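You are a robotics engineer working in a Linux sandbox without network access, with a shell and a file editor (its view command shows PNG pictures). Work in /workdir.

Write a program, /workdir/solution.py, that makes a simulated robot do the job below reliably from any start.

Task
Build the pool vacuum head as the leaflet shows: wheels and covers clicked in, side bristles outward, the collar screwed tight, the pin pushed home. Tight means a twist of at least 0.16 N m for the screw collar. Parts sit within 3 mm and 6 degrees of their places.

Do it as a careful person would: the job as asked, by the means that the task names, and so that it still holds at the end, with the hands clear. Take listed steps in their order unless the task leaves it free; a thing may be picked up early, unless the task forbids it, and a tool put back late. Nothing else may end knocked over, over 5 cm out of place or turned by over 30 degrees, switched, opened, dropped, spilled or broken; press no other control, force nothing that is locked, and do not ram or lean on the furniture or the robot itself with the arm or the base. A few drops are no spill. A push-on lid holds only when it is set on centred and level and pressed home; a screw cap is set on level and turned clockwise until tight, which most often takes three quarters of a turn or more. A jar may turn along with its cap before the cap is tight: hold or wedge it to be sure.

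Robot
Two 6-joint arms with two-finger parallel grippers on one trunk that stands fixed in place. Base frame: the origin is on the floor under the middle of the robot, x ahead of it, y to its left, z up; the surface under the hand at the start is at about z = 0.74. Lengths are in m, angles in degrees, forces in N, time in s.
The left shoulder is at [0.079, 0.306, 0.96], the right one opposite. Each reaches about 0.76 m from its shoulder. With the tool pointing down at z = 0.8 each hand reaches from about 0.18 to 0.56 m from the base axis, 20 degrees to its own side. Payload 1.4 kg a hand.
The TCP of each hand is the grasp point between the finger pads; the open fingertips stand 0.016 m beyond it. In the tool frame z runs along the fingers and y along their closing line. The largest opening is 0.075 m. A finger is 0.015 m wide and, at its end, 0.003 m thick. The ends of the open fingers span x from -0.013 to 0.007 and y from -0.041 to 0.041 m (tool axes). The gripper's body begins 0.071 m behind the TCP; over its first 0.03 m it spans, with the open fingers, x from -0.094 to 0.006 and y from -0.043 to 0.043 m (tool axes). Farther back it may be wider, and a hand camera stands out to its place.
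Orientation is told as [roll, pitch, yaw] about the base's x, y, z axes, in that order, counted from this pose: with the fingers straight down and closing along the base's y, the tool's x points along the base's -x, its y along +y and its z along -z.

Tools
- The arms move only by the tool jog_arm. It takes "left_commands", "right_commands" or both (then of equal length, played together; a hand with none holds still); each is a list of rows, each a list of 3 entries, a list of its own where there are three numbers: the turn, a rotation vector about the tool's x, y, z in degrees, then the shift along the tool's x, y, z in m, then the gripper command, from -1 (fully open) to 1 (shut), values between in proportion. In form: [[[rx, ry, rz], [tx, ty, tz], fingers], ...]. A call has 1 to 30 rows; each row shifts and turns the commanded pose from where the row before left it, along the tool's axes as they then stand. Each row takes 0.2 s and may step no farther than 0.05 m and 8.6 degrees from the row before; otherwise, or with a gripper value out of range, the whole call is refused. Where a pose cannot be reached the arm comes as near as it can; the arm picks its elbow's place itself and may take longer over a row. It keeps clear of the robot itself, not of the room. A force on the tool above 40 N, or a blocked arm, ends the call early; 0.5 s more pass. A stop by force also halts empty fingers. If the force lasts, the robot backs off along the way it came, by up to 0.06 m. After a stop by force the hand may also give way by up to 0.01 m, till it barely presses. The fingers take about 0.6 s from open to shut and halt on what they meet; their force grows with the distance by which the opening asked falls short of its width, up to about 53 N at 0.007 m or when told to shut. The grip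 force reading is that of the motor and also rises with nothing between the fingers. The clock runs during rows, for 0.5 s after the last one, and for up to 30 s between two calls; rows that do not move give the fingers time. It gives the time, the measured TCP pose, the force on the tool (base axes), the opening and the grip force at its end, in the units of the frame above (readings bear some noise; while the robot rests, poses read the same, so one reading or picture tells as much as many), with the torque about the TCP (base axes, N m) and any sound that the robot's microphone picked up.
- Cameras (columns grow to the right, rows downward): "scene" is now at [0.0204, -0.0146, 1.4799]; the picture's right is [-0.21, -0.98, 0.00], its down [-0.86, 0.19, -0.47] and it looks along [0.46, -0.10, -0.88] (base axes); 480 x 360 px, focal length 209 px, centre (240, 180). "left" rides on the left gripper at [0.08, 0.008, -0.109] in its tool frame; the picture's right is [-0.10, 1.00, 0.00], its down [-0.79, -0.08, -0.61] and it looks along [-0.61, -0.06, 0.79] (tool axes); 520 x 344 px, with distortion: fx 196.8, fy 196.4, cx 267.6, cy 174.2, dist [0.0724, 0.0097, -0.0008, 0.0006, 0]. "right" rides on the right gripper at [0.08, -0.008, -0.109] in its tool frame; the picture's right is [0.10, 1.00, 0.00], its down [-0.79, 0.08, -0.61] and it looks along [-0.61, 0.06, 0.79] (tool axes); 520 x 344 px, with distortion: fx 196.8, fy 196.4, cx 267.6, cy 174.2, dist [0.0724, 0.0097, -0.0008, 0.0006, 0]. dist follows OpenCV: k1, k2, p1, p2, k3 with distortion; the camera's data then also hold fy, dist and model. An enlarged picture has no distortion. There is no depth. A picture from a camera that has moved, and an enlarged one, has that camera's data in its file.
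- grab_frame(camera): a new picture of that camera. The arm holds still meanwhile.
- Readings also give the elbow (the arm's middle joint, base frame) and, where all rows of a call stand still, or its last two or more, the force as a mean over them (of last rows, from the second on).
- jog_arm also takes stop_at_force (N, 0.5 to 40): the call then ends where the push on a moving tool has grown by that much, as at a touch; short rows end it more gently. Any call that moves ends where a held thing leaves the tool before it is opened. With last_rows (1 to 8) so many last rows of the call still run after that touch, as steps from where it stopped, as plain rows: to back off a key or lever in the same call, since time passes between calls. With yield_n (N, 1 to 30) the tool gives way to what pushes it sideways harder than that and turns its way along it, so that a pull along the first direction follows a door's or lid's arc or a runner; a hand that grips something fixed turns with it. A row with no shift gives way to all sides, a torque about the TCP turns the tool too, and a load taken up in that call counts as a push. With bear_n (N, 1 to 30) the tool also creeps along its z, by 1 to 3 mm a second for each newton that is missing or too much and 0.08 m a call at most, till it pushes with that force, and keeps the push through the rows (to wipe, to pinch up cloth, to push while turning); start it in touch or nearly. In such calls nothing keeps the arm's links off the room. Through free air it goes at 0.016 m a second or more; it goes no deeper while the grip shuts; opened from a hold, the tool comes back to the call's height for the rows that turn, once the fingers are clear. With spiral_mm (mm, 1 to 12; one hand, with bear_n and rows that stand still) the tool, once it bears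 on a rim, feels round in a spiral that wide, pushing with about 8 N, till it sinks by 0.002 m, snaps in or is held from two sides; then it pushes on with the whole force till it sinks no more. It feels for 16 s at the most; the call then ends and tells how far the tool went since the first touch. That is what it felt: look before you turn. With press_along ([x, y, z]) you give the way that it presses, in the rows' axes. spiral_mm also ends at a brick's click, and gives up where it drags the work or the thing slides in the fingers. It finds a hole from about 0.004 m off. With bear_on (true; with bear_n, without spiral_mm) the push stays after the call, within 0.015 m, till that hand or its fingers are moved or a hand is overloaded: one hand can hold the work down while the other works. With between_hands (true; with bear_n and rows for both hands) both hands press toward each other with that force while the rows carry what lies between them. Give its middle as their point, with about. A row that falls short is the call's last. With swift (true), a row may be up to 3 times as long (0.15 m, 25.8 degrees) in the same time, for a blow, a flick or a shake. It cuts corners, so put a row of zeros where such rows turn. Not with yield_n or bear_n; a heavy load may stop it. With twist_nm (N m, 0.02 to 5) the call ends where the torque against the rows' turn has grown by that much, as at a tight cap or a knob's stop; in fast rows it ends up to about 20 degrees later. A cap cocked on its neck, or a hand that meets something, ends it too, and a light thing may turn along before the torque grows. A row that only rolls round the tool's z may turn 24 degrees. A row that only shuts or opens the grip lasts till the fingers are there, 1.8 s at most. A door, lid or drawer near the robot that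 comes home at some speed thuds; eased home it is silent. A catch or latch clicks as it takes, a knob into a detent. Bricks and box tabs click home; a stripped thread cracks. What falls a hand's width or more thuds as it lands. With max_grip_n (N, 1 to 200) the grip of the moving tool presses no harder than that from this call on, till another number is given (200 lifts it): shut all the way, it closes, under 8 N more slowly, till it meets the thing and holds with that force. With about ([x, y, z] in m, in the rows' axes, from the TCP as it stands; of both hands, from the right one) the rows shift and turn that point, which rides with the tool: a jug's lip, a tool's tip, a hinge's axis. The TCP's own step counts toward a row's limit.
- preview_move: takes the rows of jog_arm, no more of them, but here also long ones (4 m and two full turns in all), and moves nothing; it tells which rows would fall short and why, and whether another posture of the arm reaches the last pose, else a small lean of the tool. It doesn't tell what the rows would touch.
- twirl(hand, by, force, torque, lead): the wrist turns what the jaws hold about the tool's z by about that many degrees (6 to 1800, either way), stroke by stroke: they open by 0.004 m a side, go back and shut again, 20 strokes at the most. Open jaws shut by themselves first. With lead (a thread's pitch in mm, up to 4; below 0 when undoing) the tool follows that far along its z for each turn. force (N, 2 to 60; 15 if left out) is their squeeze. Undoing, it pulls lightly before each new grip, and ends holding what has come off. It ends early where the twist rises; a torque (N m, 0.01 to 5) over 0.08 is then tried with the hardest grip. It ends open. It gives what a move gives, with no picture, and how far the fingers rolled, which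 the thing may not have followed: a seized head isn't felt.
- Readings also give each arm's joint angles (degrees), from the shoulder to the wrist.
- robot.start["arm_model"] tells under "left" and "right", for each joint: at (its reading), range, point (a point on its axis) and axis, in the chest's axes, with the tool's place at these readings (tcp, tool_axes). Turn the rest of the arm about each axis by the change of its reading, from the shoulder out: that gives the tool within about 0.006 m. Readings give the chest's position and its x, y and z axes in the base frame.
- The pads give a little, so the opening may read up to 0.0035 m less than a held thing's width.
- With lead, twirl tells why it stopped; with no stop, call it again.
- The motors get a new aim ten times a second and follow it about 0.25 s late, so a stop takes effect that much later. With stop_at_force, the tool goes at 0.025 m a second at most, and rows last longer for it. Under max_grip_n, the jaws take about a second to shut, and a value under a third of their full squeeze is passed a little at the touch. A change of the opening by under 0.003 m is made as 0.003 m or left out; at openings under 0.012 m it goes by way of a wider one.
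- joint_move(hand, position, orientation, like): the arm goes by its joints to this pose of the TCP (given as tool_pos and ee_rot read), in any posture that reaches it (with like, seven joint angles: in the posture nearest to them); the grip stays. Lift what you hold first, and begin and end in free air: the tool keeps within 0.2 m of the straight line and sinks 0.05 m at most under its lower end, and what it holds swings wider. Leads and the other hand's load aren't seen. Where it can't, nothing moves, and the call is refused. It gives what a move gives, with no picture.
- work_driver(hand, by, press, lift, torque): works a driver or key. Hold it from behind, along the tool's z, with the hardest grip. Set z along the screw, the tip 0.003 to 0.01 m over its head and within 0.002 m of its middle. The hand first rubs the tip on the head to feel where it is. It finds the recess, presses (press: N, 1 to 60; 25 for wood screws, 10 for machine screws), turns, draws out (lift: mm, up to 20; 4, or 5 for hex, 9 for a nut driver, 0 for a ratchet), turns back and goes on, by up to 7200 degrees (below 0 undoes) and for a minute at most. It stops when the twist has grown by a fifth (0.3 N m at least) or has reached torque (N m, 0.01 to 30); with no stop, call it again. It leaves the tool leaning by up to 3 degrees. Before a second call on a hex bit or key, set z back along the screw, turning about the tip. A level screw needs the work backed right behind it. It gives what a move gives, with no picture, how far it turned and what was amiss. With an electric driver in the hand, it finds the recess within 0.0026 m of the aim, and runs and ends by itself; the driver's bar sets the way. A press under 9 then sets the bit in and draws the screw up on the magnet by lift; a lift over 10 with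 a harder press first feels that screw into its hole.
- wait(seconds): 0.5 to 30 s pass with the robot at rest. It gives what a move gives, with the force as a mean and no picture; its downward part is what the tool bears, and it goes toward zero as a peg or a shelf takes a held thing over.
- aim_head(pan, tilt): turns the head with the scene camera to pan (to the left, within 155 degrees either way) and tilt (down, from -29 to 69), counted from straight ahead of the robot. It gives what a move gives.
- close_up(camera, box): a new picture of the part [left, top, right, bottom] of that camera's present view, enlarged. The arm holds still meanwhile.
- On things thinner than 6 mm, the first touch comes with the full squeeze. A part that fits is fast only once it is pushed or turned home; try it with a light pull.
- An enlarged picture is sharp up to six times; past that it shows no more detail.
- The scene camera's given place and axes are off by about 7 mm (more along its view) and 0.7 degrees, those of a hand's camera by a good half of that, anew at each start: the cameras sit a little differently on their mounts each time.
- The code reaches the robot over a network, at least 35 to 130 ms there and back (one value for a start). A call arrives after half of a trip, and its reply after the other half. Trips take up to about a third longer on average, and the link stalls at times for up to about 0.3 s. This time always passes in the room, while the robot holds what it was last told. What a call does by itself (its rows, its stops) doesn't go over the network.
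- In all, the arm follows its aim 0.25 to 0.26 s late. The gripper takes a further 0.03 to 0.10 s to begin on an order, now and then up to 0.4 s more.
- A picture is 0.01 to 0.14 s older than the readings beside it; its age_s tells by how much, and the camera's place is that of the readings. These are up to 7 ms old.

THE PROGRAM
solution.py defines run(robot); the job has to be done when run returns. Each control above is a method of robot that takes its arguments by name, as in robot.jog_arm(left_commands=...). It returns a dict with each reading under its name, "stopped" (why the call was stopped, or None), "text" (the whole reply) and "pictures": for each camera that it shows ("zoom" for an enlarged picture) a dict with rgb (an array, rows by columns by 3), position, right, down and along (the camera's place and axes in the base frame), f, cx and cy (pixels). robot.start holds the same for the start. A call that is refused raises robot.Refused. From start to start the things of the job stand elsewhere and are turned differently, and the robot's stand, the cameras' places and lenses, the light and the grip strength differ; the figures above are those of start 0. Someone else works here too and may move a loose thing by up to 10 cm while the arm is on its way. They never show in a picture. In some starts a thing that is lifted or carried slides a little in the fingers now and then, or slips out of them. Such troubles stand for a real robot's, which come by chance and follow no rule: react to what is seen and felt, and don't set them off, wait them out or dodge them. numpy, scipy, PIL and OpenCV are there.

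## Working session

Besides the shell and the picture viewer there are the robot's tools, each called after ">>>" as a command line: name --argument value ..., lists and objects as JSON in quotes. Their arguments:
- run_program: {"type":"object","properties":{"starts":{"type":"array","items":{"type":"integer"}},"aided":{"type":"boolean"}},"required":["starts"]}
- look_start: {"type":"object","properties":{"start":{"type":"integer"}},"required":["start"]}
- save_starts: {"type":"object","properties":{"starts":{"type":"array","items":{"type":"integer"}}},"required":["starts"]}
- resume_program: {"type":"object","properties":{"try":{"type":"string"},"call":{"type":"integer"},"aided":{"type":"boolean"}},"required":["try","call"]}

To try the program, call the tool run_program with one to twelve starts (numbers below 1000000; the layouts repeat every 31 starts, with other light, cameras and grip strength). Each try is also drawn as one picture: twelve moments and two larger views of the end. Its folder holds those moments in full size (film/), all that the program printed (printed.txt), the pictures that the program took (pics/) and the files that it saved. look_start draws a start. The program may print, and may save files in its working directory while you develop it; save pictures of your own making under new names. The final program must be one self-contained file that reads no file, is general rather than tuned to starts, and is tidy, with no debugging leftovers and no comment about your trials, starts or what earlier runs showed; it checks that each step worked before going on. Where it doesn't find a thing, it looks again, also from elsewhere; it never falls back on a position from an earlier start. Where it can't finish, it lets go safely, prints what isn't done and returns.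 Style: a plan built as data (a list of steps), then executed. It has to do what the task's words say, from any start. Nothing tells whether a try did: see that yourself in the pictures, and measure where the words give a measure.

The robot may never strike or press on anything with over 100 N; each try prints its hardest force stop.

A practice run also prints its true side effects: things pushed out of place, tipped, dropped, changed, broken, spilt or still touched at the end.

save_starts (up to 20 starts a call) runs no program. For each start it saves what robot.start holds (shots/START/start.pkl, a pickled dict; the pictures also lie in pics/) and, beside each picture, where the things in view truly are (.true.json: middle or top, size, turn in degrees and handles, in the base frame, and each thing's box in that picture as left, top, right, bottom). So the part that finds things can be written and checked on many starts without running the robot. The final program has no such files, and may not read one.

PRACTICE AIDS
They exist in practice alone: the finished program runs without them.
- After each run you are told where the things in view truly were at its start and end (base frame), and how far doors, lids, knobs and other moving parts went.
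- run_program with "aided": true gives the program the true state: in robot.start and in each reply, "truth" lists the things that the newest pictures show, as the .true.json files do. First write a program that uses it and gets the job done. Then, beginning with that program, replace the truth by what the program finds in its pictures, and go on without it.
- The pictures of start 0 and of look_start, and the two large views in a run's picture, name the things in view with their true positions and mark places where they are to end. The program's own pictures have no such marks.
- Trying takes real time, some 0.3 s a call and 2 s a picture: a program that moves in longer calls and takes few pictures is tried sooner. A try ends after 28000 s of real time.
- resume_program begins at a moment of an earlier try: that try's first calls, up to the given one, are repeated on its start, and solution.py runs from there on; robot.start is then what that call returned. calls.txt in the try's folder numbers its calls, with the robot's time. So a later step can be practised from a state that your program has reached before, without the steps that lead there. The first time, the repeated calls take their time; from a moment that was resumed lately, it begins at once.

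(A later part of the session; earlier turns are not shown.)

```bash
cd /workdir; cat src/g_job.py | sed -n 1,330p
```

```text
# ---------------------------------------------------------------- the work

class Worker:
    """Moves one arm at a time, and knows what it holds."""

    def __init__(self, robot):
        self.robot, self.bench = robot, Bench(robot)
        self.arms = [Arm(robot, 'left'), Arm(robot, 'right')]
        self.arm = self.kind = self.hold = self.fallen = None
        self.clarity, self.vain_sweeps = 0.0, 0

    # -- getting about

    def hand(self):
        """The hand and what it holds, as they hide things from its camera."""
        return [(hand_shape(self.arm.opening), self.arm.T)] + ([(self.kind.shape, self.held())] if self.hold else [])

    def held(self):
        return self.arm.T @ inv(self.hold.tool)

    def carry(self, kind, hold=None):
        self.kind, self.hold, self.clarity = kind, hold, 0.0
        self.bench.carried, self.arm.load = kind, kind.weight if kind else 0.0

    def travel(self, goal):
        """Goes up, over all that is in the way, and down to the goal."""
        arm = self.arm
        load = apply(inv(self.hold.tool), cloud(self.kind.shape, 12 * MM)) if self.hold else np.zeros((0, 3))
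        start, via, end = way_over(arm, goal, Relief(self.bench.airspace()), load)
        top = arm.calibration.pose(start)
        for tries in range(4):
            if (top - arm.T)[2, 3] > 8 * MM or not tries and norm((top - arm.T)[:3, 3]) > 5 * MM:
                arm.line(top)
        if (top - arm.T)[2, 3] > 12 * MM:
            raise Halted('the hand does not rise')
        arm.follow([via, end], 5 * DEG)
        if norm(offset(arm.calibration.pose(end), goal)[:3]) > 5 * MM:
            arm.line(goal)

    def settle(self, tool, tolerance, at=FINGERTIPS):
        """Brings a point of the empty hand to its place, within so many mm. A stretched arm can't do it as finely."""
        if norm(apply(tool - self.arm.T, at)) > 5 * MM:
            self.arm.line(tool, learn=False)
        self.arm.trim(tool, at, max(tolerance, 2.5 * (self.arm.q[2] < 50 * DEG)) * MM)
        if norm(apply(tool - self.arm.T, at)) > 6 * MM:
            raise Halted('something holds the hand back')

    def park(self):
        if self.arm:
            self.travel(self.arm.calibration.pose(PARKED))

    def use(self, arm):
        if arm is not self.arm:
            self.park()
            self.arm = arm
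        arm.resume()

    # -- getting ready

    def clear_view(self):
        for arm in self.arms:
            arm.resume()
            raised = arm.calibration.joints(shifted(arm.T, UP * max(0, 1.0 - arm.T[2, 3])))
            arm.follow([raised, np.r_[-60 * DEG, PARKED[1:]], PARKED], 6 * DEG)

    def survey(self):
        self.park()
        self.bench.overview()

    def find_fingers(self):
        """Corrects the camera's place on the hand by the outline of the fingers."""
        arm, fits = self.arm, []
        for width in (0.025, 0.055):
            arm.open(width)
            pic, fingers = arm.picture(apply(arm.T, np.array([0, 0, -5 * MM])), 2.7), finger_shape(arm.opening)
            pic.T, along = arm.mount, arm.mount[:3, 2]
            pic.maps['dark'] = ramp(pic.image.max(2), 84, 43)
            starts = search(fingers, 'dark', [pose(along * d * MM) for d in (-5, 0, 5)], pic, (), 0.012, along)
            T, quality = max((fit(fingers, T, [pic], belief(4, 0.4), (), (3, 2, 1, 0.5), pose()) for _, T in starts),
                             key=lambda f: f[1])
            dev_fit('fingers', arm.side, quality, T, pic, fingers, ())  # DEV
            if quality > 0.5:
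                fits.append(offset(pose(), T))
        arm.open(WIDEST)
        if fits:
            arm.mount = inv(moved(pose(), np.mean(fits, 0))) @ arm.mount
        return bool(fits)

    def calibrate(self, arm):
        """Learns where the tool truly is from views of the deck in many postures."""
        self.use(arm)
        relief, deck = Relief(self.bench.airspace()), self.bench.deck
        side = np.sign(arm.chain.root[1])
        points = [apply(deck, np.array([0, y * side, 0])) for y in (0.11, 0.02, -0.06)]
        fingers_found, tried = False, []
        for _ in range(16):
            close = len(arm.calibration.views) >= 3
            distances = np.array((0.22, 0.27) if close else (0.27, 0.33)) + 0.08 * self.bench.missing(FORK)
            found = [viewpoints(arm, p, distances, relief, 0.03 if close else 0.06) for p in points]
            tools, q = (np.concatenate(x) for x in zip(*found))
            gaps = [np.linalg.norm((q - other) * [1.5, 1.5, 1, 1, 1.5, 0.5], axis=1) for other in tried]
            best = np.min(gaps, 0).argmax() if tried else reach_cost(arm, tools, [0 * UP]).argmin()
            tried.append(q[best])
            self.travel(tools[best])
            fingers_found = fingers_found or self.find_fingers()
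            pics = [arm.picture(), arm.picture(apply(arm.T, np.array([0.01, 0, 0.09])), 1.8)]
            T, quality = self.bench.sight_deck(pics, self.hand(), 0.025 if close else 0.055, calibrated=False)
            note('calib', '%.2f' % quality, offset(arm.T, deck @ inv(T) @ arm.T) / np.repeat([MM, DEG], 3))  # DEV
            if fingers_found and quality > 0.38:
                arm.calibration.learn(arm.q, arm.strain, deck @ inv(T) @ arm.T)
            if len(arm.calibration.views) >= 10:
                return
        if len(arm.calibration.views) < 5:
            raise Trouble('the hand camera does not make out the deck')

    # -- looking for parts

    def unseen(self):
        return [kind for kind in PARTS if self.bench.missing(kind) > 0]

    def go_to_view(self, point, distances=(0.28, 0.34), unlike=(), along=-UP):
        """Brings a hand's camera to where it looks at that point of the table, about along that way and from another
        side than in those pictures; False if neither gets there."""
        point, relief, options = np.r_[point[:2], TABLE], Relief(self.bench.airspace()), []
        distances = (0.31, 0.34, 0.37) if self.bench.missing(FORK) else distances
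        for arm in [self.arm] if self.hold else self.arms:
            tools = viewpoints(arm, point, distances, relief)[0]
            rays = tools[:, :3, :3] @ SIGHT
            costs = 8 * (1 - rays @ along) + reach_cost(arm, tools, [0 * UP]) / 2 + (arm is not self.arm)
            for pic in unlike:
                costs += 30 * np.maximum(0, rays @ unit(point - pic.T[:3, 3]) - 0.78) + 2 * (arm is not self.arm)
            options += [(cost, arm, tool) for cost, tool in zip(costs, tools) if np.isfinite(cost)]
        if options:
            _, arm, tool = min(options, key=lambda o: o[0])
            self.use(arm)
            if not self.hold:
                arm.prepare(WIDEST)
            self.travel(tool)
        return bool(options)

    def find_fallen(self, kind, around):
        """Looks there for a part that may lie in any way and on anything."""
        if self.go_to_view(around):
            for T in self.bench.suspects(kind, self.arm.picture(), self.hand(), pose(around))[:3]:
                views = []
                for _ in range(3):
                    if self.go_to_view(T[:3, 3], (0.21, 0.25, 0.3), [wide for wide, _ in views]):
                        views.append((self.arm.picture(), self.arm.picture(T[:3, 3], 2.8)))
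                dev_views(self, kind, T, views)  # DEV
                if views and self.bench.identify(kind, T[:3, 3], views):
                    return
                self.bench.mistaken.append((kind, T))

    def sweep(self):
        """Looks over the table with the hands' cameras till all parts are found, first behind the tall things."""
        bench = self.bench
        eye = np.array(self.robot.start['pictures']['scene']['position'])
        shadows = [t.T[:3, 3] + 0.07 * unit((t.T[:3, 3] - eye) * [1, 1, 0]) for t in bench.loose if t.kind is FORK]
        places = [bench.middle + [x, y, 0] for x, y in (
            (0.17, -0.2), (0.17, -0.42), (-0.08, -0.48), (-0.08, -0.26), (0.17, 0.0),
            (0.17, 0.2), (0.17, 0.42), (-0.08, 0.48), (-0.08, 0.26), (-0.12, 0.0))]
        for point in shadows + places:
            if self.unseen() and self.go_to_view(point):
                bench.survey(self.arm.picture(), self.hand(), pose(point), 0.17)
                note('sweep', point, [k.name for k in self.unseen()])  # DEV
        for point in [bench.middle + [0, 0.1, 0], bench.middle - [0, 0.1, 0]] + places:
            for kind in self.unseen():
                self.find_fallen(kind, point)
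        self.vain_sweeps += bool(self.unseen())

    # -- taking a part

    def take(self, route, thing):
        kind, bench, near = route.kind, self.bench, None
        for _ in range(4):
            cost, arm, hold, tool = route.pick(thing, near)
            if not np.isfinite(cost):
                raise Trouble(f'the {kind.name} is out of reach')
            above = shifted(tool, UP * max(0.04, kind.top(thing.T) + 0.045 - tool[2, 3]))
            if near and arm is near[0] and apart(tool, near[1]) < 0.03 and angle(tool[:3, :3].T @ near[1][:3, :3]) < 0.35:
                break
            self.use(arm)
            roomy = Relief(bench.obstacles(thing)).gap(placed(above, finger_cloud(WIDEST)), 2) > 5 * MM
            arm.prepare(WIDEST if roomy else hold.width + 18 * MM)
            self.travel(above)
            self.inspect(thing)
            near = arm, tool
        note('take', kind.name, arm.side, '%.1f' % cost, 'at', thing.T[:3, 3] * 1e3, 'w', hold.width, 'q', arm.calibration.joints(tool) / DEG)  # DEV
        grasp, thing.tried = inv(thing.T) @ tool, (*thing.tried, tool[:3, :3])
        arm.prepare(hold.width + 18 * MM)
        arm.line(shifted(tool, UP * (above[2, 3] - tool[2, 3] - 0.02)))
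        if not bench.inspect(arm, thing):
            self.inspect(thing)
            if apart(thing.T @ grasp, tool) > 8 * MM or angle((inv(tool) @ thing.T @ grasp)[:3, :3]) > 15 * DEG:
                raise Trouble(f'the {kind.name} has been moved')
        arm.line(thing.T @ grasp)
        bench.inspect(arm, thing)
        self.settle(thing.T @ grasp, kind.aim)
        arm.shut(kind.squeeze)
        note('grip', arm.opening * 1e3, hold.width * 1e3, arm.reply[arm.side + '_grasp_force'])  # DEV
        if not -4.5 * MM < arm.opening - hold.width < 2.5 * MM:
            arm.open(hold.width + 18 * MM)
            raise Trouble(f'the fingers did not shut on the {kind.name} as they should')
        bench.loose.remove(thing)
        twin = min((thing.T @ pose(R=S) for S in kind.same), key=lambda T: angle((inv(T @ hold.tool) @ tool)[:3, :3]))
        grasp = inv(twin) @ arm.T
        self.carry(kind, replace(hold, tool=grasp @ pose([0, apply(inv(grasp) @ hold.tool, FINGERTIPS)[1], 0])))
        arm.line(shifted(arm.T, UP * 0.025))
        self.sight_held()

    def inspect(self, thing):
        if len(thing.tried) > 3 or not self.bench.inspect(self.arm, thing, rough=True):
            self.bench.loose.remove(thing)
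            self.bench.mistaken.append((thing.kind, thing.T))
            raise Lost(f'the {thing.kind.name} is not where it was')

    def check_grip(self):
        if self.hold and self.arm.opening < self.hold.width - 6 * MM:
            self.fallen = self.kind, self.held()[:3, 3]
            self.carry(None)
            raise Lost(f'the {self.fallen[0].name} has slipped out of the fingers')

    def sight_held(self, pic=None, others=()):
        """Measures how the part sits in the fingers, and looks farther if it seems to have slid."""
        self.check_grip()
        kind, arm, T, tips = self.kind, self.arm, self.held(), self.arm.T @ pose(FINGERTIPS)
        pic = pic or arm.picture(T[:3, 3], kind.zoom)
        others, info = self.hand()[:1] + list(others), belief((2, 1, 2), (1.5, 4, 1.5), arm.T[:3, :3])
        line = self.hold.tool[:3, 1]
        square = turn_onto((line * (abs(line) > 0.17)) @ self.hold.tool[:3, :3], [0, 1, 0])
        best = measure_part(kind, T, pic, info, others, tips @ pose(R=square) @ inv(tips) @ T)
        if best[1] < max(0.3, 0.8 * self.clarity):
            for turn in (0, -7, 7, -15, 15, -25, 25)[:1 if kind is WHEEL else 7]:
                starts = [tips @ pose([x, 0, z], ry(turn * DEG)) @ inv(tips) @ T
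                          for x, z in grid([0, -5, 5], [0, -5, 5, 10]) * MM]
                start = Outline(kind.shape, starts[0], [pic], others).best(starts, info, 2.5, 1)[0]
                found = fit(kind.shape, start, [pic], info, others, (1.5, 0.6))
                best = found if found[1] > best[1] + 0.06 else best
        dev_fit('held', kind.name, best[1], best[0], pic, kind.shape, others)  # DEV
        d = offset(inv(arm.T) @ T, inv(arm.T) @ best[0]) / np.repeat([MM, DEG], 3)  # DEV
        if abs(d).max() > 1 or not self.clarity or best[1] < 0.8 * self.clarity: note('held', '%.2f' % best[1], d, 'w %.1f' % (arm.opening * 1e3))  # DEV
        if best[1] > 0.25:
            self.hold, self.clarity = replace(self.hold, tool=inv(best[0]) @ arm.T), best[1]

    def let_go(self):
        arm, width = self.arm, self.hold.width
        self.carry(None)
        arm.relax()
        arm.open(width + 14 * MM)
        arm.rise(0.04)

    def set_down(self, tool):
        arm, kind = self.arm, self.kind
        part = tool @ inv(self.hold.tool)
        self.travel(shifted(tool, UP * 0.018))
        self.sight_held()
        arm.line(shifted(part @ self.hold.tool, -UP * 2 * MM), learn=False)
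        T = kind.settled(self.held())
        self.bench.loose.append(Thing(kind, kind.lying(T[:3, :3], *T[:2, 3], 0), askew=T[2, 2] < 0.2 and kind is not WHEEL))
        self.let_go()

    def put_down(self):
        route = Route(self.bench, self.arms, self.kind, self.kind.seats[0])
        self.set_down(route.place(self.arm, self.hold, afresh=True)[0])

    def put_aside(self, thing, clear_of):
        route = Route(self.bench, self.arms, thing.kind, thing.kind.seats[0], clear_of)
        self.take(route, thing)
        self.set_down(route.place(self.arm, self.hold, afresh=True)[0])

    def draw_nearer(self, thing):
        """Draws a part that lies far out over the table with the tips of the shut fingers."""
        arm, tool, pull = best_pull(self.arms, thing, Relief(self.bench.obstacles(thing)))
        note('pull', arm.side, thing.T[:3, 3] * 1e3, tool[:3, 3] * 1e3, pull * 1e3, arm.calibration.joints(tool) / DEG)  # DEV
        self.use(arm)
        arm.prepare(0)
        self.travel(shifted(tool, UP * 0.025))
        arm.line(tool, learn=False)
        try:
            arm.load = -3.0
            arm.line(shifted(tool, pull), 2 * DEG, learn=False)
        finally:
            arm.load = 0.0
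        arm.relax()
        arm.rise(0.04)
        self.bench.loose.remove(thing)
        self.survey()
        self.sweep()

    def make_room(self, route, thing):
        """For a part that neither hand gets at: puts aside what is in the way, or else draws the part nearer."""
        bench = self.bench
        if self.go_to_view(thing.T[:3, 3], (0.2, 0.26, 0.32)):
            self.inspect(thing)
        if np.isfinite(route.pick(thing)[0]):
            at_limit = all(apart(thing.T, pose(arm.chain.root)) > 0.65 for arm in self.arms)
            return self.draw_nearer(thing) if at_limit else None
        for other in sorted(bench.loose, key=lambda t: apart(t.T, thing.T)):
            if other is not thing and other.kind in PARTS and (other.kind is FORK or apart(other.T, thing.T) < 0.17):
                bench.loose.remove(other)
                cost = Route(bench, self.arms, route.kind, route.seat).pick(thing)[0]
                bench.loose.append(other)
                if np.isfinite(cost):
                    return self.put_aside(other, thing.T)
        self.draw_nearer(thing)

    # -- at the deck

    def sight_seat(self, reach=0.0):
        """Measures the deck, which may be off by `reach`, and the held part together; gives the enlarged picture."""
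        self.check_grip()
        arm, bench = self.arm, self.bench
        close = (self.held()[:3, 3], self.kind.zoom) if self.hold else (apply(arm.T, np.array([0, 0, 0.03])), 1.9)
        pics = [arm.picture(*close)]
        T, quality = (bench.deck, 0) if reach else bench.glimpse_deck(pics[0], self.hand())
        for reach in (max(reach, 6 * MM), 30 * MM):
            if quality < 0.37:
                pics = pics if len(pics) > 1 else [arm.picture(), *pics]
                T, quality = max((T, quality), bench.sight_deck(pics, self.hand(), reach), key=lambda f: f[1])
        d = offset(bench.deck, T) / np.repeat([MM, DEG], 3)  # DEV
        if abs(d).max() > 2.5 or quality < 0.4: note('deck', '%.2f' % quality, d)  # DEV
        if quality < 0.3:
            raise Lost('the deck is not where it was')
        bench.deck = T
        if self.hold:
            self.sight_held(pics[-1], bench.assembly())
        return pics[-1]
```

```bash
cd /workdir; cat src/g_job.py | sed -n 330,620p
```

```text
    def reach_on_deck(self, arm, tool, width, above=0.03):
        """Takes the empty hand down to a pose in the deck's frame."""
        self.use(arm)
        arm.prepare(width)
        self.travel(shifted(self.bench.deck @ tool, UP * above))
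        self.sight_seat(12 * MM)
        arm.line(shifted(self.bench.deck @ tool, UP * 0.012))
        self.sight_seat()
        self.settle(shifted(self.bench.deck @ tool, UP * 0.012), 1.5)
        arm.line(self.bench.deck @ tool)
        self.sight_seat()

    def sight_fitted(self, part):
        """Where a fitted part is in the deck's frame. The pin may also have rolled in its holes."""
        kind, bench, pic, rolls = part.kind, self.bench, self.sight_seat(12 * MM), [0]
        T, others = bench.deck @ part.T, self.hand() + bench.assembly(part)
        if kind is PIN:
            pic, rolls = self.arm.picture(T[:3, 3], 4.5), range(-30, 46, 15)
        along, way = np.abs(kind.inward), bench.deck[:3, :3] @ kind.inward
        info = belief(0.4 + 3 * along, 3 + np.ptp(rolls) / 8 * along, bench.deck[:3, :3])
        starts = [moved(T, np.r_[-way * d * MM, way * a * DEG]) for d in np.arange(0, kind.proud, 4) for a in rolls]
        starts.sort(key=lambda S: -likeness(kind.shape, kind.tone, S, pic, others, 3).sum(0).max())
        guided = max((measure(kind.shape, start, [pic], info, others) for start in starts[:6]),
                     key=lambda found: rating(kind, *found, pic, others))
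        free = measure(kind.shape, guided[0], [pic], belief(6, 6), others)
        T, quality = free if free[1] > guided[1] + 0.12 else guided
        dev_fit('seated', kind.name, quality, T, pic, kind.shape, others, bench.deck @ part.T)  # DEV
        note('SEATED', kind.name, '%.2f %.2f' % (guided[1], free[1]), offset(part.T, inv(bench.deck) @ T) / np.repeat([MM, DEG], 3), offset(part.T, inv(bench.deck) @ free[0])[:3] / MM, self.arm.sounds)  # DEV
        if quality < 0.22:
            bench.fitted.remove(part)
            raise Lost(f'the {kind.name} is not in its seat')
        return inv(bench.deck) @ T

    def tamp(self, part, high):
        """Presses a part home with the fingertips, harder and harder till it clicks."""
        kind, bench, tip = part.kind, self.bench, np.array([7, 0, 16]) * MM
        top = [0, 0, kind.top(part.T) - part.T[2, 3] + max(3, high) * MM]
        holds = [Pinch(pose(top, rz(h * DEG) @ ry(-a * DEG) @ DOWN) @ pose(-tip), 12 * MM, 0, True)
                 for h in (90, 270) for a in (5, 15, 25, 35)]
        arm, (tool,) = best_hold(self.arms, self.arm, [bench.deck @ pose(part.T[:3, 3])], holds, Relief(bench.obstacles()))
        tool = inv(bench.deck) @ tool
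        self.reach_on_deck(arm, shifted(tool, UP * 4 * MM), 12 * MM)
        self.settle(bench.deck @ shifted(tool, UP * 4 * MM), 1.2, tip)
        arm.line(bench.deck @ shifted(tool, -UP * 6 * MM), learn=False)
        with suppress(Halted):
            for force in (15, 24, 31, 38, 46)[:5 if kind.clicks else 2]:
                if not self.clicked():
                    arm.press(-UP * force, tip)
                    note('tamp', force, np.array(arm.reply[arm.side + '_wrist_force']), (apply(inv(bench.deck) @ arm.T, tip) - apply(tool, tip)) / MM)  # DEV
        arm.relax()
        arm.rise(0.04)

    def clicked(self):
        return any(arm.sounds.rfind('snap') > arm.sounds.rfind('pop') for arm in self.arms)

    def hush(self):
        for arm in self.arms:
            arm.sounds = ''


class Seating:
    """Brings the held part through its gates into its seat. Lengths are in mm, along the deck's axes.

    One big joint drives the part in, as that keeps its line best; others steer it beforehand. What the camera
    tells is a little off, so it keeps odds on where the opening truly is, and betters them with every try."""
    OFFSETS = np.linspace(-5, 5, 51)

    def __init__(self, worker, seat, tool):
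        self.worker, self.arm, self.kind, self.bench = worker, worker.arm, worker.kind, worker.bench
        self.inward = np.array(self.kind.inward, float)
        self.across = np.eye(3)[self.inward == 0]
        self.seated = inv(self.bench.deck) @ tool @ inv(worker.hold.tool)
        self.seated[:3, 3] = self.kind.entering(seat)[:3, 3]
        self.nose = self.inward * self.kind.nose * MM
        self.joints = ([1, 3, 4] if self.inward[2] else [0, 1, 3]) + [5] * bool(self.kind.period)
        self.driver, self.farther = np.arange(6) == self.joints[0], self.kind.farther
        radii = np.hypot(*np.meshgrid(self.OFFSETS, self.OFFSETS))
        self.odds = np.exp(-0.5 * (radii / 0.7) ** 2) + 0.03 * np.exp(-0.5 * (radii / 2) ** 2)
        self.planned = self.awkwardness()

    def awkwardness(self):
        tool = self.goal(self.kind.short)[None]
        return (reach_cost(self.arm, tool, [0 * UP]) + sight_cost(self.kind, tool))[0]

    def check_hold(self):
        if self.awkwardness() > self.planned + 5:
            raise Trouble(f'the {self.kind.name} has turned too far in the fingers')

    def ray(self):
        return unit((inv(self.worker.hold.tool) - self.arm.mount)[:3, 3]) @ (inv(self.arm.T) @ self.bench.deck)[:3, :3]

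    def tip(self):
        return apply(inv(self.worker.hold.tool), self.nose)

    def way(self):
        return self.bench.deck[:3, :3] @ self.inward

    def goal(self, before, aim=(0, 0)):
        away = np.dot(aim, self.across) + self.farther * self.ray() - before * self.inward
        return self.bench.deck @ shifted(self.seated, away * MM) @ self.worker.hold.tool

    def drive(self, distance, q):
        """The driver's turn that takes the nose inward by that distance."""
        return self.driver * distance * MM / (self.way() @ self.arm.chain.jacobian(q, self.tip())[:3, self.joints[0]])

    def standing(self):
        """How far the nose is before the seat, how far it is off to the sides, and the part's tilt."""
        part = inv(self.bench.deck) @ self.worker.held()
        miss = (apply(part, self.nose) - apply(self.seated, self.nose)) / MM - self.farther * self.ray()
        axis = (part @ inv(self.seated))[:3, :3] @ self.inward
        return -miss @ self.inward, self.across @ miss, norm(np.cross(axis, self.inward))

    def look(self, reach=0.0):
        self.worker.sight_seat(reach)
        note('standing', '%.1f' % self.standing()[0], self.standing()[1], rotvec((inv(self.bench.deck) @ self.worker.held() @ inv(self.seated))[:3, :3]) / DEG)  # DEV

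    def next_gate(self):
        before, _, tilt = self.standing()
        return next((gate for gate in self.kind.gates if before + 22 * tilt > gate[0] - 2.2), None)

    def chances(self, play, offsets):
        return ndtr((play - abs(self.OFFSETS - offsets)) / 0.3)

    def best_aim(self, gate):
        A, B = (self.chances(play, self.OFFSETS[:, None]) for play in gate[1:])
        return self.OFFSETS[list(np.unravel_index((A @ self.odds @ B).argmax(), A.shape))]

    def approach(self):
        """Sights the seat from over the whole assembly."""
        hover = self.goal(self.kind.gates[0][0] + 8)
        bottom = self.kind.bottom(hover @ inv(self.worker.hold.tool))
        self.worker.travel(shifted(hover, UP * max(0.01, self.bench.top() + 0.012 - bottom)))
        self.arm.resume()
        self.look(12 * MM)

    def set_out(self, gate):
        """Goes, with all joints, to where a stroke leads into the gate with the part level."""
        q = self.arm.calibration.joints(self.goal(gate[0]))
        self.arm.line(self.arm.calibration.pose(q - self.drive(8, q)))
        self.look(6 * MM)

    def line_up(self, gate, aim):
        room, leeway = (6.5, 2.5) if gate is self.kind.gates[0] else (4.5, 1.4)
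        tolerance = np.where(self.driver, leeway, np.clip(0.35 * min(gate[1:]), 0.22, 0.8)) * MM
        self.arm.trim(self.goal(gate[0], aim), self.tip(), tolerance, self.joints, self.drive(room, self.arm.q))

    def stroke(self, before):
        turns = self.arm.corrections(self.goal(before), self.tip(), self.joints)[0]
        with suppress(Halted):
            self.arm.follow(self.arm.q + turns * self.driver, 0.6 * DEG, self.driver, learn=False)

    def slide(self, before, aim=(0, 0)):
        with suppress(Halted):
            self.arm.line(self.goal(before, aim), 1.5 * DEG, learn=False)

    def insist(self):
        """A light push, under which a part that has landed on a lead-in slides on."""
        self.arm.press(self.way() * 3.5, self.tip(), self.way() * 3 * MM, 4)
        self.arm.relax(2)

    def try_gate(self, gate):
        before, _, tilt = self.standing()
        if before > gate[0] + 14 or tilt > 2.2 * DEG and gate is self.kind.gates[0]:
            self.set_out(gate)
        aim = self.best_aim(gate)
        self.line_up(gate, aim)
        if min(gate[1:]) < 1:
            self.look()
            self.line_up(gate, aim)
        self.stroke(gate[0] - 8)
        self.look()
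        if self.next_gate() is gate:
            note('INSIST')  # DEV
            self.insist()
            self.look()
        if self.next_gate() is gate:
            self.missed(gate, aim)
        note('GATE', gate[0], 'aim', aim, 'BLOCKED farther %.1f' % self.farther if self.next_gate() is gate else 'passed')  # DEV

    def missed(self, gate, aim):
        """Learns from a part that rests on the rim of a gate: how far off that is, and where the opening is not."""
        self.farther -= 0.6 * np.clip(self.standing()[0] - gate[0], -3, 3) * (self.ray() @ self.inward)
        self.farther = np.clip(self.farther, self.kind.farther - 4, self.kind.farther + 4)
        for at in (aim, self.standing()[1]):
            self.odds *= 1 - 0.55 * np.outer(*map(self.chances, gate[1:], at))

    def push_home(self):
        kind, arm = self.kind, self.arm
        with suppress(Halted):
            if self.standing()[0] > kind.short + 4:
                self.slide(kind.short)
                self.look()
            left = max(0, self.standing()[0] - kind.short)
            for force in kind.pushes:
                if not self.worker.clicked():
                    arm.press(self.way() * force, self.tip(), self.way() * left * MM)
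                    note('press', force, np.array(arm.reply[arm.side + '_wrist_force']))  # DEV
                left = 0

    def through(self):
        return self.next_gate() is None or self.worker.clicked()

    def draw_back(self):
        distance = self.kind.gates[0][0] + 10 - self.standing()[0]
        with suppress(Halted):
            self.arm.line(shifted(self.arm.T, -self.way() * max(2, distance) * MM), 1.5 * DEG, learn=False)

    def run(self):
        self.approach()
        self.check_hold()
        try:
            self.set_out(self.kind.gates[0])
            for _ in range(12):
                if not self.through():
                    self.check_hold()
                    self.try_gate(self.next_gate())
            if not self.through():
                raise Trouble(f'the {self.kind.name} does not go in')
            self.push_home()
        except Trouble:
            self.worker.check_grip()
            self.draw_back()
            raise
        self.worker.check_grip()
        self.bench.fitted.append(Thing(self.kind, self.seated))
        self.worker.let_go()


class RingSeating(Seating):
    """Where the ring lands on the neck, that side tips up in the fingers. So it is led off toward that side."""

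    def insist(self):
        if self.standing()[2] < 4 * DEG:
            return super().insist()
        normal = self.worker.held()[:3, 2]
        for step in (-unit(normal * [1, 1, 0]) * normal[2] * 3 * MM, -UP * 6 * MM):
            with suppress(Halted):
                self.arm.line(shifted(self.arm.T, step), 1.5 * DEG, learn=False)


class ForkSeating(Seating):
    """The ribs beside the lug have no lead-in. So the fork comes tilted and a little short: its lower edge dips
    between the ribs and is swept against the far one, and then the other edge is clear of the near one."""

    def insist(self):
        if self.next_gate() is self.kind.gates[0]:
            return super().insist()
        before = self.standing()[0]
        self.slide(before - 1.5, (9, 0))
        self.look()
        self.slide(before - 9, (6, 0))

    def push_home(self):
        self.seated = self.kind.like(self.kind.seats[0], self.seated)
        self.slide(3)
        self.look()
        super().push_home()


class PinSeating(Seating):
    """The pin goes in level. No single joint takes it far along its line, so that only brings its tip to the hole."""

    def next_gate(self):
        return self.kind.gates[0] if self.standing()[0] > 26 else None

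    def try_gate(self, gate):
        aim = self.best_aim(gate)
        self.line_up(gate, aim)
        self.look()
        self.line_up(gate, aim)
        self.stroke(gate[0] - 4)
        self.look()
        self.slide(19)
        self.look()
        note('GATE', gate[0], 'aim', aim, 'BLOCKED' if self.next_gate() else 'passed')  # DEV
        if self.next_gate():
            self.missed(gate, aim)
            self.set_out(gate)

    def push_home(self):
        """Held lightly, the pin follows its holes and does not jam. The hand stops before it would touch the fork."""
        self.arm.shut(8)
        for beyond in (0, 4, 8):
            if self.standing()[0] > self.kind.short:
                self.slide(5 - beyond)
                self.look()


SEATINGS = {RING: RingSeating, FORK: ForkSeating, PIN: PinSeating}
```

```bash
cd /workdir; cat src/h_steps.py
```

```text
# ---------------------------------------------------------------- the steps

class Job(Worker):
    def get_ready(self):
        if self.bench.deck is None:
            self.clear_view()
        self.survey()
        note('missing', [k.name for k in self.unseen()])  # DEV
        for arm in self.arms[::-1]:
            if len(arm.calibration.views) < 5:
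                self.calibrate(arm)
        self.sweep()

    def free_seat(self, kind):
        """Of the seats that are still empty, the one farthest from the parts."""
        bench = self.bench
        middle = np.mean([t.T for t in bench.loose if t.kind is kind] or [bench.deck], 0)
        seats = [S for S in kind.seats if not any(t.kind is kind and apart(t.T, S) < 0.01 for t in bench.fitted)]
        return max(seats, key=lambda S: apart(bench.deck @ S, middle))

    def fetch(self, kind, seat):
        """Takes one of the loose parts of that kind, and gives its route."""
        for _ in range(4):
            route, things = Route(self.bench, self.arms, kind, seat), [t for t in self.bench.loose if t.kind is kind]
            things = [t for t in things if t.askew] or things
            if not things:
                raise Lost(f'no {kind.name} is in sight')
            thing = route.choose(things)
            if np.isfinite(route.pick(thing)[0]):
                self.take(route, thing)
                return route
            self.make_room(route, thing)
        raise Trouble(f'the {kind.name} is out of reach')

    def bring(self, kind):
        """Brings one part of that kind to a seat, if need be by way of the table."""
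        if self.hold and self.kind is not kind:
            self.put_down()
        seat, afresh = self.free_seat(kind), bool(self.hold)
        route = Route(self.bench, self.arms, kind, seat) if self.hold else self.fetch(kind, seat)
        for _ in range(6):
            tool, at_seat = route.place(self.arm, self.hold, afresh)
            note('place', at_seat, tool[:3, 3] * 1e3, 'q', self.arm.calibration.joints(tool) / DEG)  # DEV
            if at_seat:
                self.hush()
                return SEATINGS.get(kind, Seating)(self, seat, tool).run()
            self.set_down(tool)
            self.take(route, self.bench.loose[-1])
            afresh = False
        raise Trouble(f'the {kind.name} could not be brought to its seat')

    def mount(self, kind, count):
        """Sees to it that so many parts of that kind are home, going by the last one's click or else by its looks."""
        bench = self.bench
        if sum(t.kind is kind for t in bench.fitted) < count:
            self.bring(kind)
        part = bench.fitted[-1]
        for _ in range(3):
            if kind.clicks and self.clicked():
                return
            T = self.sight_fitted(part)
            miss, inward = offset(part.T, T), np.array(kind.inward)
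            high, aside = -miss[:3] @ inward / MM, norm(np.cross(miss[:3], inward)) / MM
            askew = aside > 1.8 or norm(np.cross(miss[3:], inward)) > 5 * DEG
            if askew and kind is not PIN or high > (kind.gates[-1][0] - 2.2 if len(kind.pushes) > 1 else kind.proud):
                bench.fitted.remove(part)
                bench.loose.append(Thing(kind, bench.deck @ T, askew=True))
                raise Trouble(f'the {kind.name} is not in its seat')
            if high < kind.proud and not kind.clicks:
                return
            self.tamp(part, high)
        raise Trouble(f'the {kind.name} does not go home')

    def last_fitted(self, kind):
        """The part that was fitted last; it is fitted anew if it has come off."""
        if self.bench.fitted[-1].kind is not kind:
            self.mount(kind, 1)
        return self.bench.fitted[-1]

    def pinch_pin(self, pin, short):
        """Takes the pin lightly by the back of its head, which sets that square, and pushes it on."""
        bench, way = self.bench, np.array(PIN.inward)
        holds = pinches((0, -7, 3.5), 15.6, [90], (40, 43, 46))
        behind = bench.deck @ shifted(pin.T, -way * short)
        arm, (tool,) = best_hold(self.arms, self.arm, [behind], holds, Relief(bench.obstacles(pin)))
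        tool = inv(bench.deck) @ tool
        self.reach_on_deck(arm, tool, 32 * MM)
        self.settle(bench.deck @ tool, 1.2)
        arm.shut(8)
        note('pinch', offset(tool, inv(bench.deck) @ arm.T) / np.repeat([MM, DEG], 3), 'w %.1f' % (arm.opening * 1e3))  # DEV
        with suppress(Halted):
            arm.line(bench.deck @ shifted(tool, way * (short + 4 * MM)), 1.5 * DEG, learn=False)
            arm.press(bench.deck[:3, :3] @ way * 3, FINGERTIPS)
        note('pushed', short * 1e3, offset(tool, inv(bench.deck) @ arm.T) / np.repeat([MM, DEG], 3), 'w %.1f' % (arm.opening * 1e3))  # DEV
        arm.relax()
        arm.open(30 * MM)
        arm.rise(0.04)

    def squeeze_pin(self, short):
        """Squeezes the pin on, with one finger on its head and one behind the post that stops it."""
        bench = self.bench
        grip = pinches((55, -4.6 - short / MM / 2, 42), 61, [0], [39])[0].tool
        arm = min(self.arms, key=lambda a: reach_cost(a, (bench.deck @ grip)[None], [0 * UP])[0] + (a is not self.arm))
        self.use(arm)
        arm.prepare(WIDEST)
        self.travel(shifted(bench.deck @ grip, UP * 0.04))
        for height in (0.012, 0):
            arm.line(shifted(bench.deck @ grip, UP * height))
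            self.settle(shifted(bench.deck @ grip, UP * height), 1)
        note('squeeze at', offset(grip, inv(bench.deck) @ arm.T) / np.repeat([MM, DEG], 3), np.array(arm.reply[arm.side + '_wrist_force']))  # DEV
        for force in (10, 25):
            arm.shut(force)
            note('squeeze', force, 'w %.1f' % (arm.opening * 1e3), arm.reply[arm.side + '_grasp_force'])  # DEV
        home = 52.5 * MM < arm.opening < 54.8 * MM
        arm.open(arm.opening + 7 * MM)
        arm.rise(0.04)
        return home

    def sight_pin(self, pin):
        """By how much the pin is short of home, and how far it has rolled."""
        place = (self.bench.deck @ pin.T)[:3, 3]
        self.go_to_view(place, (0.22, 0.26, 0.3), along=unit([0, 0.4, -1]))
        miss, ray = offset(pin.T, self.sight_fitted(pin)), place - (self.arm.T @ self.arm.mount)[:3, 3]
        note('PIN', '%.1f' % ((miss[2] * ray[1] / ray[2] - miss[1]) * 1e3), '%.1f' % (miss[4] / DEG))  # DEV
        return max(0, miss[2] * ray[1] / ray[2] - miss[1]), abs(miss[4])

    def push_pin(self):
        """Pushes the pin till it is seen to be home. If it sticks, the deck would slide, so then it is squeezed."""
        pin, squeezed = self.last_fitted(PIN), False
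        for tries in range(7):
            short, roll = self.sight_pin(pin)
            home = short < (3 if squeezed else 1.8) * MM
            if home and roll < 4.5 * DEG:
                return
            if tries % 2 and not home and short < 14 * MM:
                squeezed = self.squeeze_pin(short)
            else:
                self.pinch_pin(pin, short)
        raise Trouble('the pin does not go home')

    def screw_collar(self):
        """Turns the collar clockwise, stroke by stroke, till it is down and resists."""
        bench, collar = self.bench, self.last_fitted(COLLAR)
        poses = [bench.deck @ pose(collar.T[:3, 3] + UP * 4 * MM, rz(a * DEG)) for a in range(120, -121, -10)]
        arm, tools = best_hold(self.arms, self.arm, poses, COLLAR.pinches, Relief(bench.obstacles(collar)), (11, 9, 7))
        tools, width = inv(bench.deck) @ tools, COLLAR.pinches[0].width + 12 * MM
        self.reach_on_deck(arm, tools[0], width)
        for _ in range(30):
            self.settle(bench.deck @ tools[0], 1.5)
            arm.shut(COLLAR.squeeze)
            q0, d0 = arm.T, bench.deck  # DEV
            if abs(arm.opening - COLLAR.pinches[0].width) > 3 * MM:
                arm.open(width)
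                raise Trouble('the fingers did not shut on the collar as they should')
            path, tight = [arm.calibration.joints(bench.deck @ shifted(T, -UP * 3 * MM)) for T in tools], False
            try:
                arm.follow(path[1:], 2.5 * DEG, learn=False, twist_nm=0.35)
            except Halted:
                tight = any(arm.resists(np.sign(path[-1] - path[0])[5]) for _ in range(3))
            note('stroke', _, tight, 'w %.1f' % (arm.opening * 1e3), offset(q0, arm.T) / np.repeat([MM, DEG], 3), np.round(arm.reply[arm.side + '_moment'], 2).tolist(), np.array(arm.reply[arm.side + '_wrist_force']))  # DEV
            arm.relax(2)
            arm.open(width)
            reached = np.argmin([angle((inv(bench.deck @ T) @ arm.T)[:3, :3]) for T in tools])
            arm.follow([arm.calibration.joints(bench.deck @ T) for T in tools[max(0, reached - 1)::-1]])
            high = (self.sight_fitted(collar) - collar.T)[2, 3]
            note('deck moved', offset(d0, bench.deck) / np.repeat([MM, DEG], 3))  # DEV
            if tight and high < 2 * MM:
                return arm.rise(0.04)
        raise Trouble('the collar does not get tight')

    def recover(self, trouble):
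        """Gets the hand clear after a step has failed, and finds again what is lost."""
        if self.arm:
            with suppress(Lost):
                self.check_grip()
            with suppress(Halted):
                if not self.hold:
                    self.arm.open(max(self.arm.opening, 0.03))
                self.arm.rise(max(0.01, min(0.06, TABLE + 0.16 - self.arm.T[2, 3])))
        fallen, self.fallen = self.fallen, None
        if fallen and trouble:
            self.find_fallen(*fallen)
        astray = isinstance(trouble, (Lost, Halted)) and not fallen
        if trouble and self.bench.deck is not None and (astray or self.unseen()):
            self.survey()
            self.sweep()

    def attempt(self, action, *arguments):
        """Does a step, in several tries if need be; gives what is amiss if none succeeds."""
        trouble, self.vain_sweeps = None, 0
        for _ in range(10):
            if self.vain_sweeps > 2:
                break
            try:
                if trouble:
                    self.recover(trouble)
                return action(self, *arguments)
            except Exception as error:
                trouble = error
                note('TROUBLE', repr(error), '' if isinstance(error, Trouble) else __import__('traceback').format_exc())  # DEV
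        return trouble

    def give_up(self):
        """Sets down what the hand holds, and takes the hands clear."""
        with suppress(Trouble, self.robot.Refused):
            self.recover(None)
            if self.hold:
                self.put_down()
            self.park()


def plan():
    steps = [('find the parts and calibrate the arms', Job.get_ready)]
    for kind in PARTS:
        count = len(kind.seats)
        steps += [(f'fit the {kind.name}' + f' no. {n}' * (count > 1), Job.mount, kind, n) for n in range(1, count + 1)]
        steps += [('screw the collar tight', Job.screw_collar)] * (kind is COLLAR)
    return steps + [('push the pin home', Job.push_pin), ('take the hands clear', Job.park)]


def run(robot):
    job, steps = Job(robot), plan()
    for i, (name, *step) in enumerate(steps):
        trouble = job.attempt(*step)
        if trouble:
            job.give_up()
            print(f'Could not {name}: {trouble}.')
            print('Not done:', '; '.join(step[0] for step in steps[i:-1]))
            return
    print('The vacuum head is built.')
```

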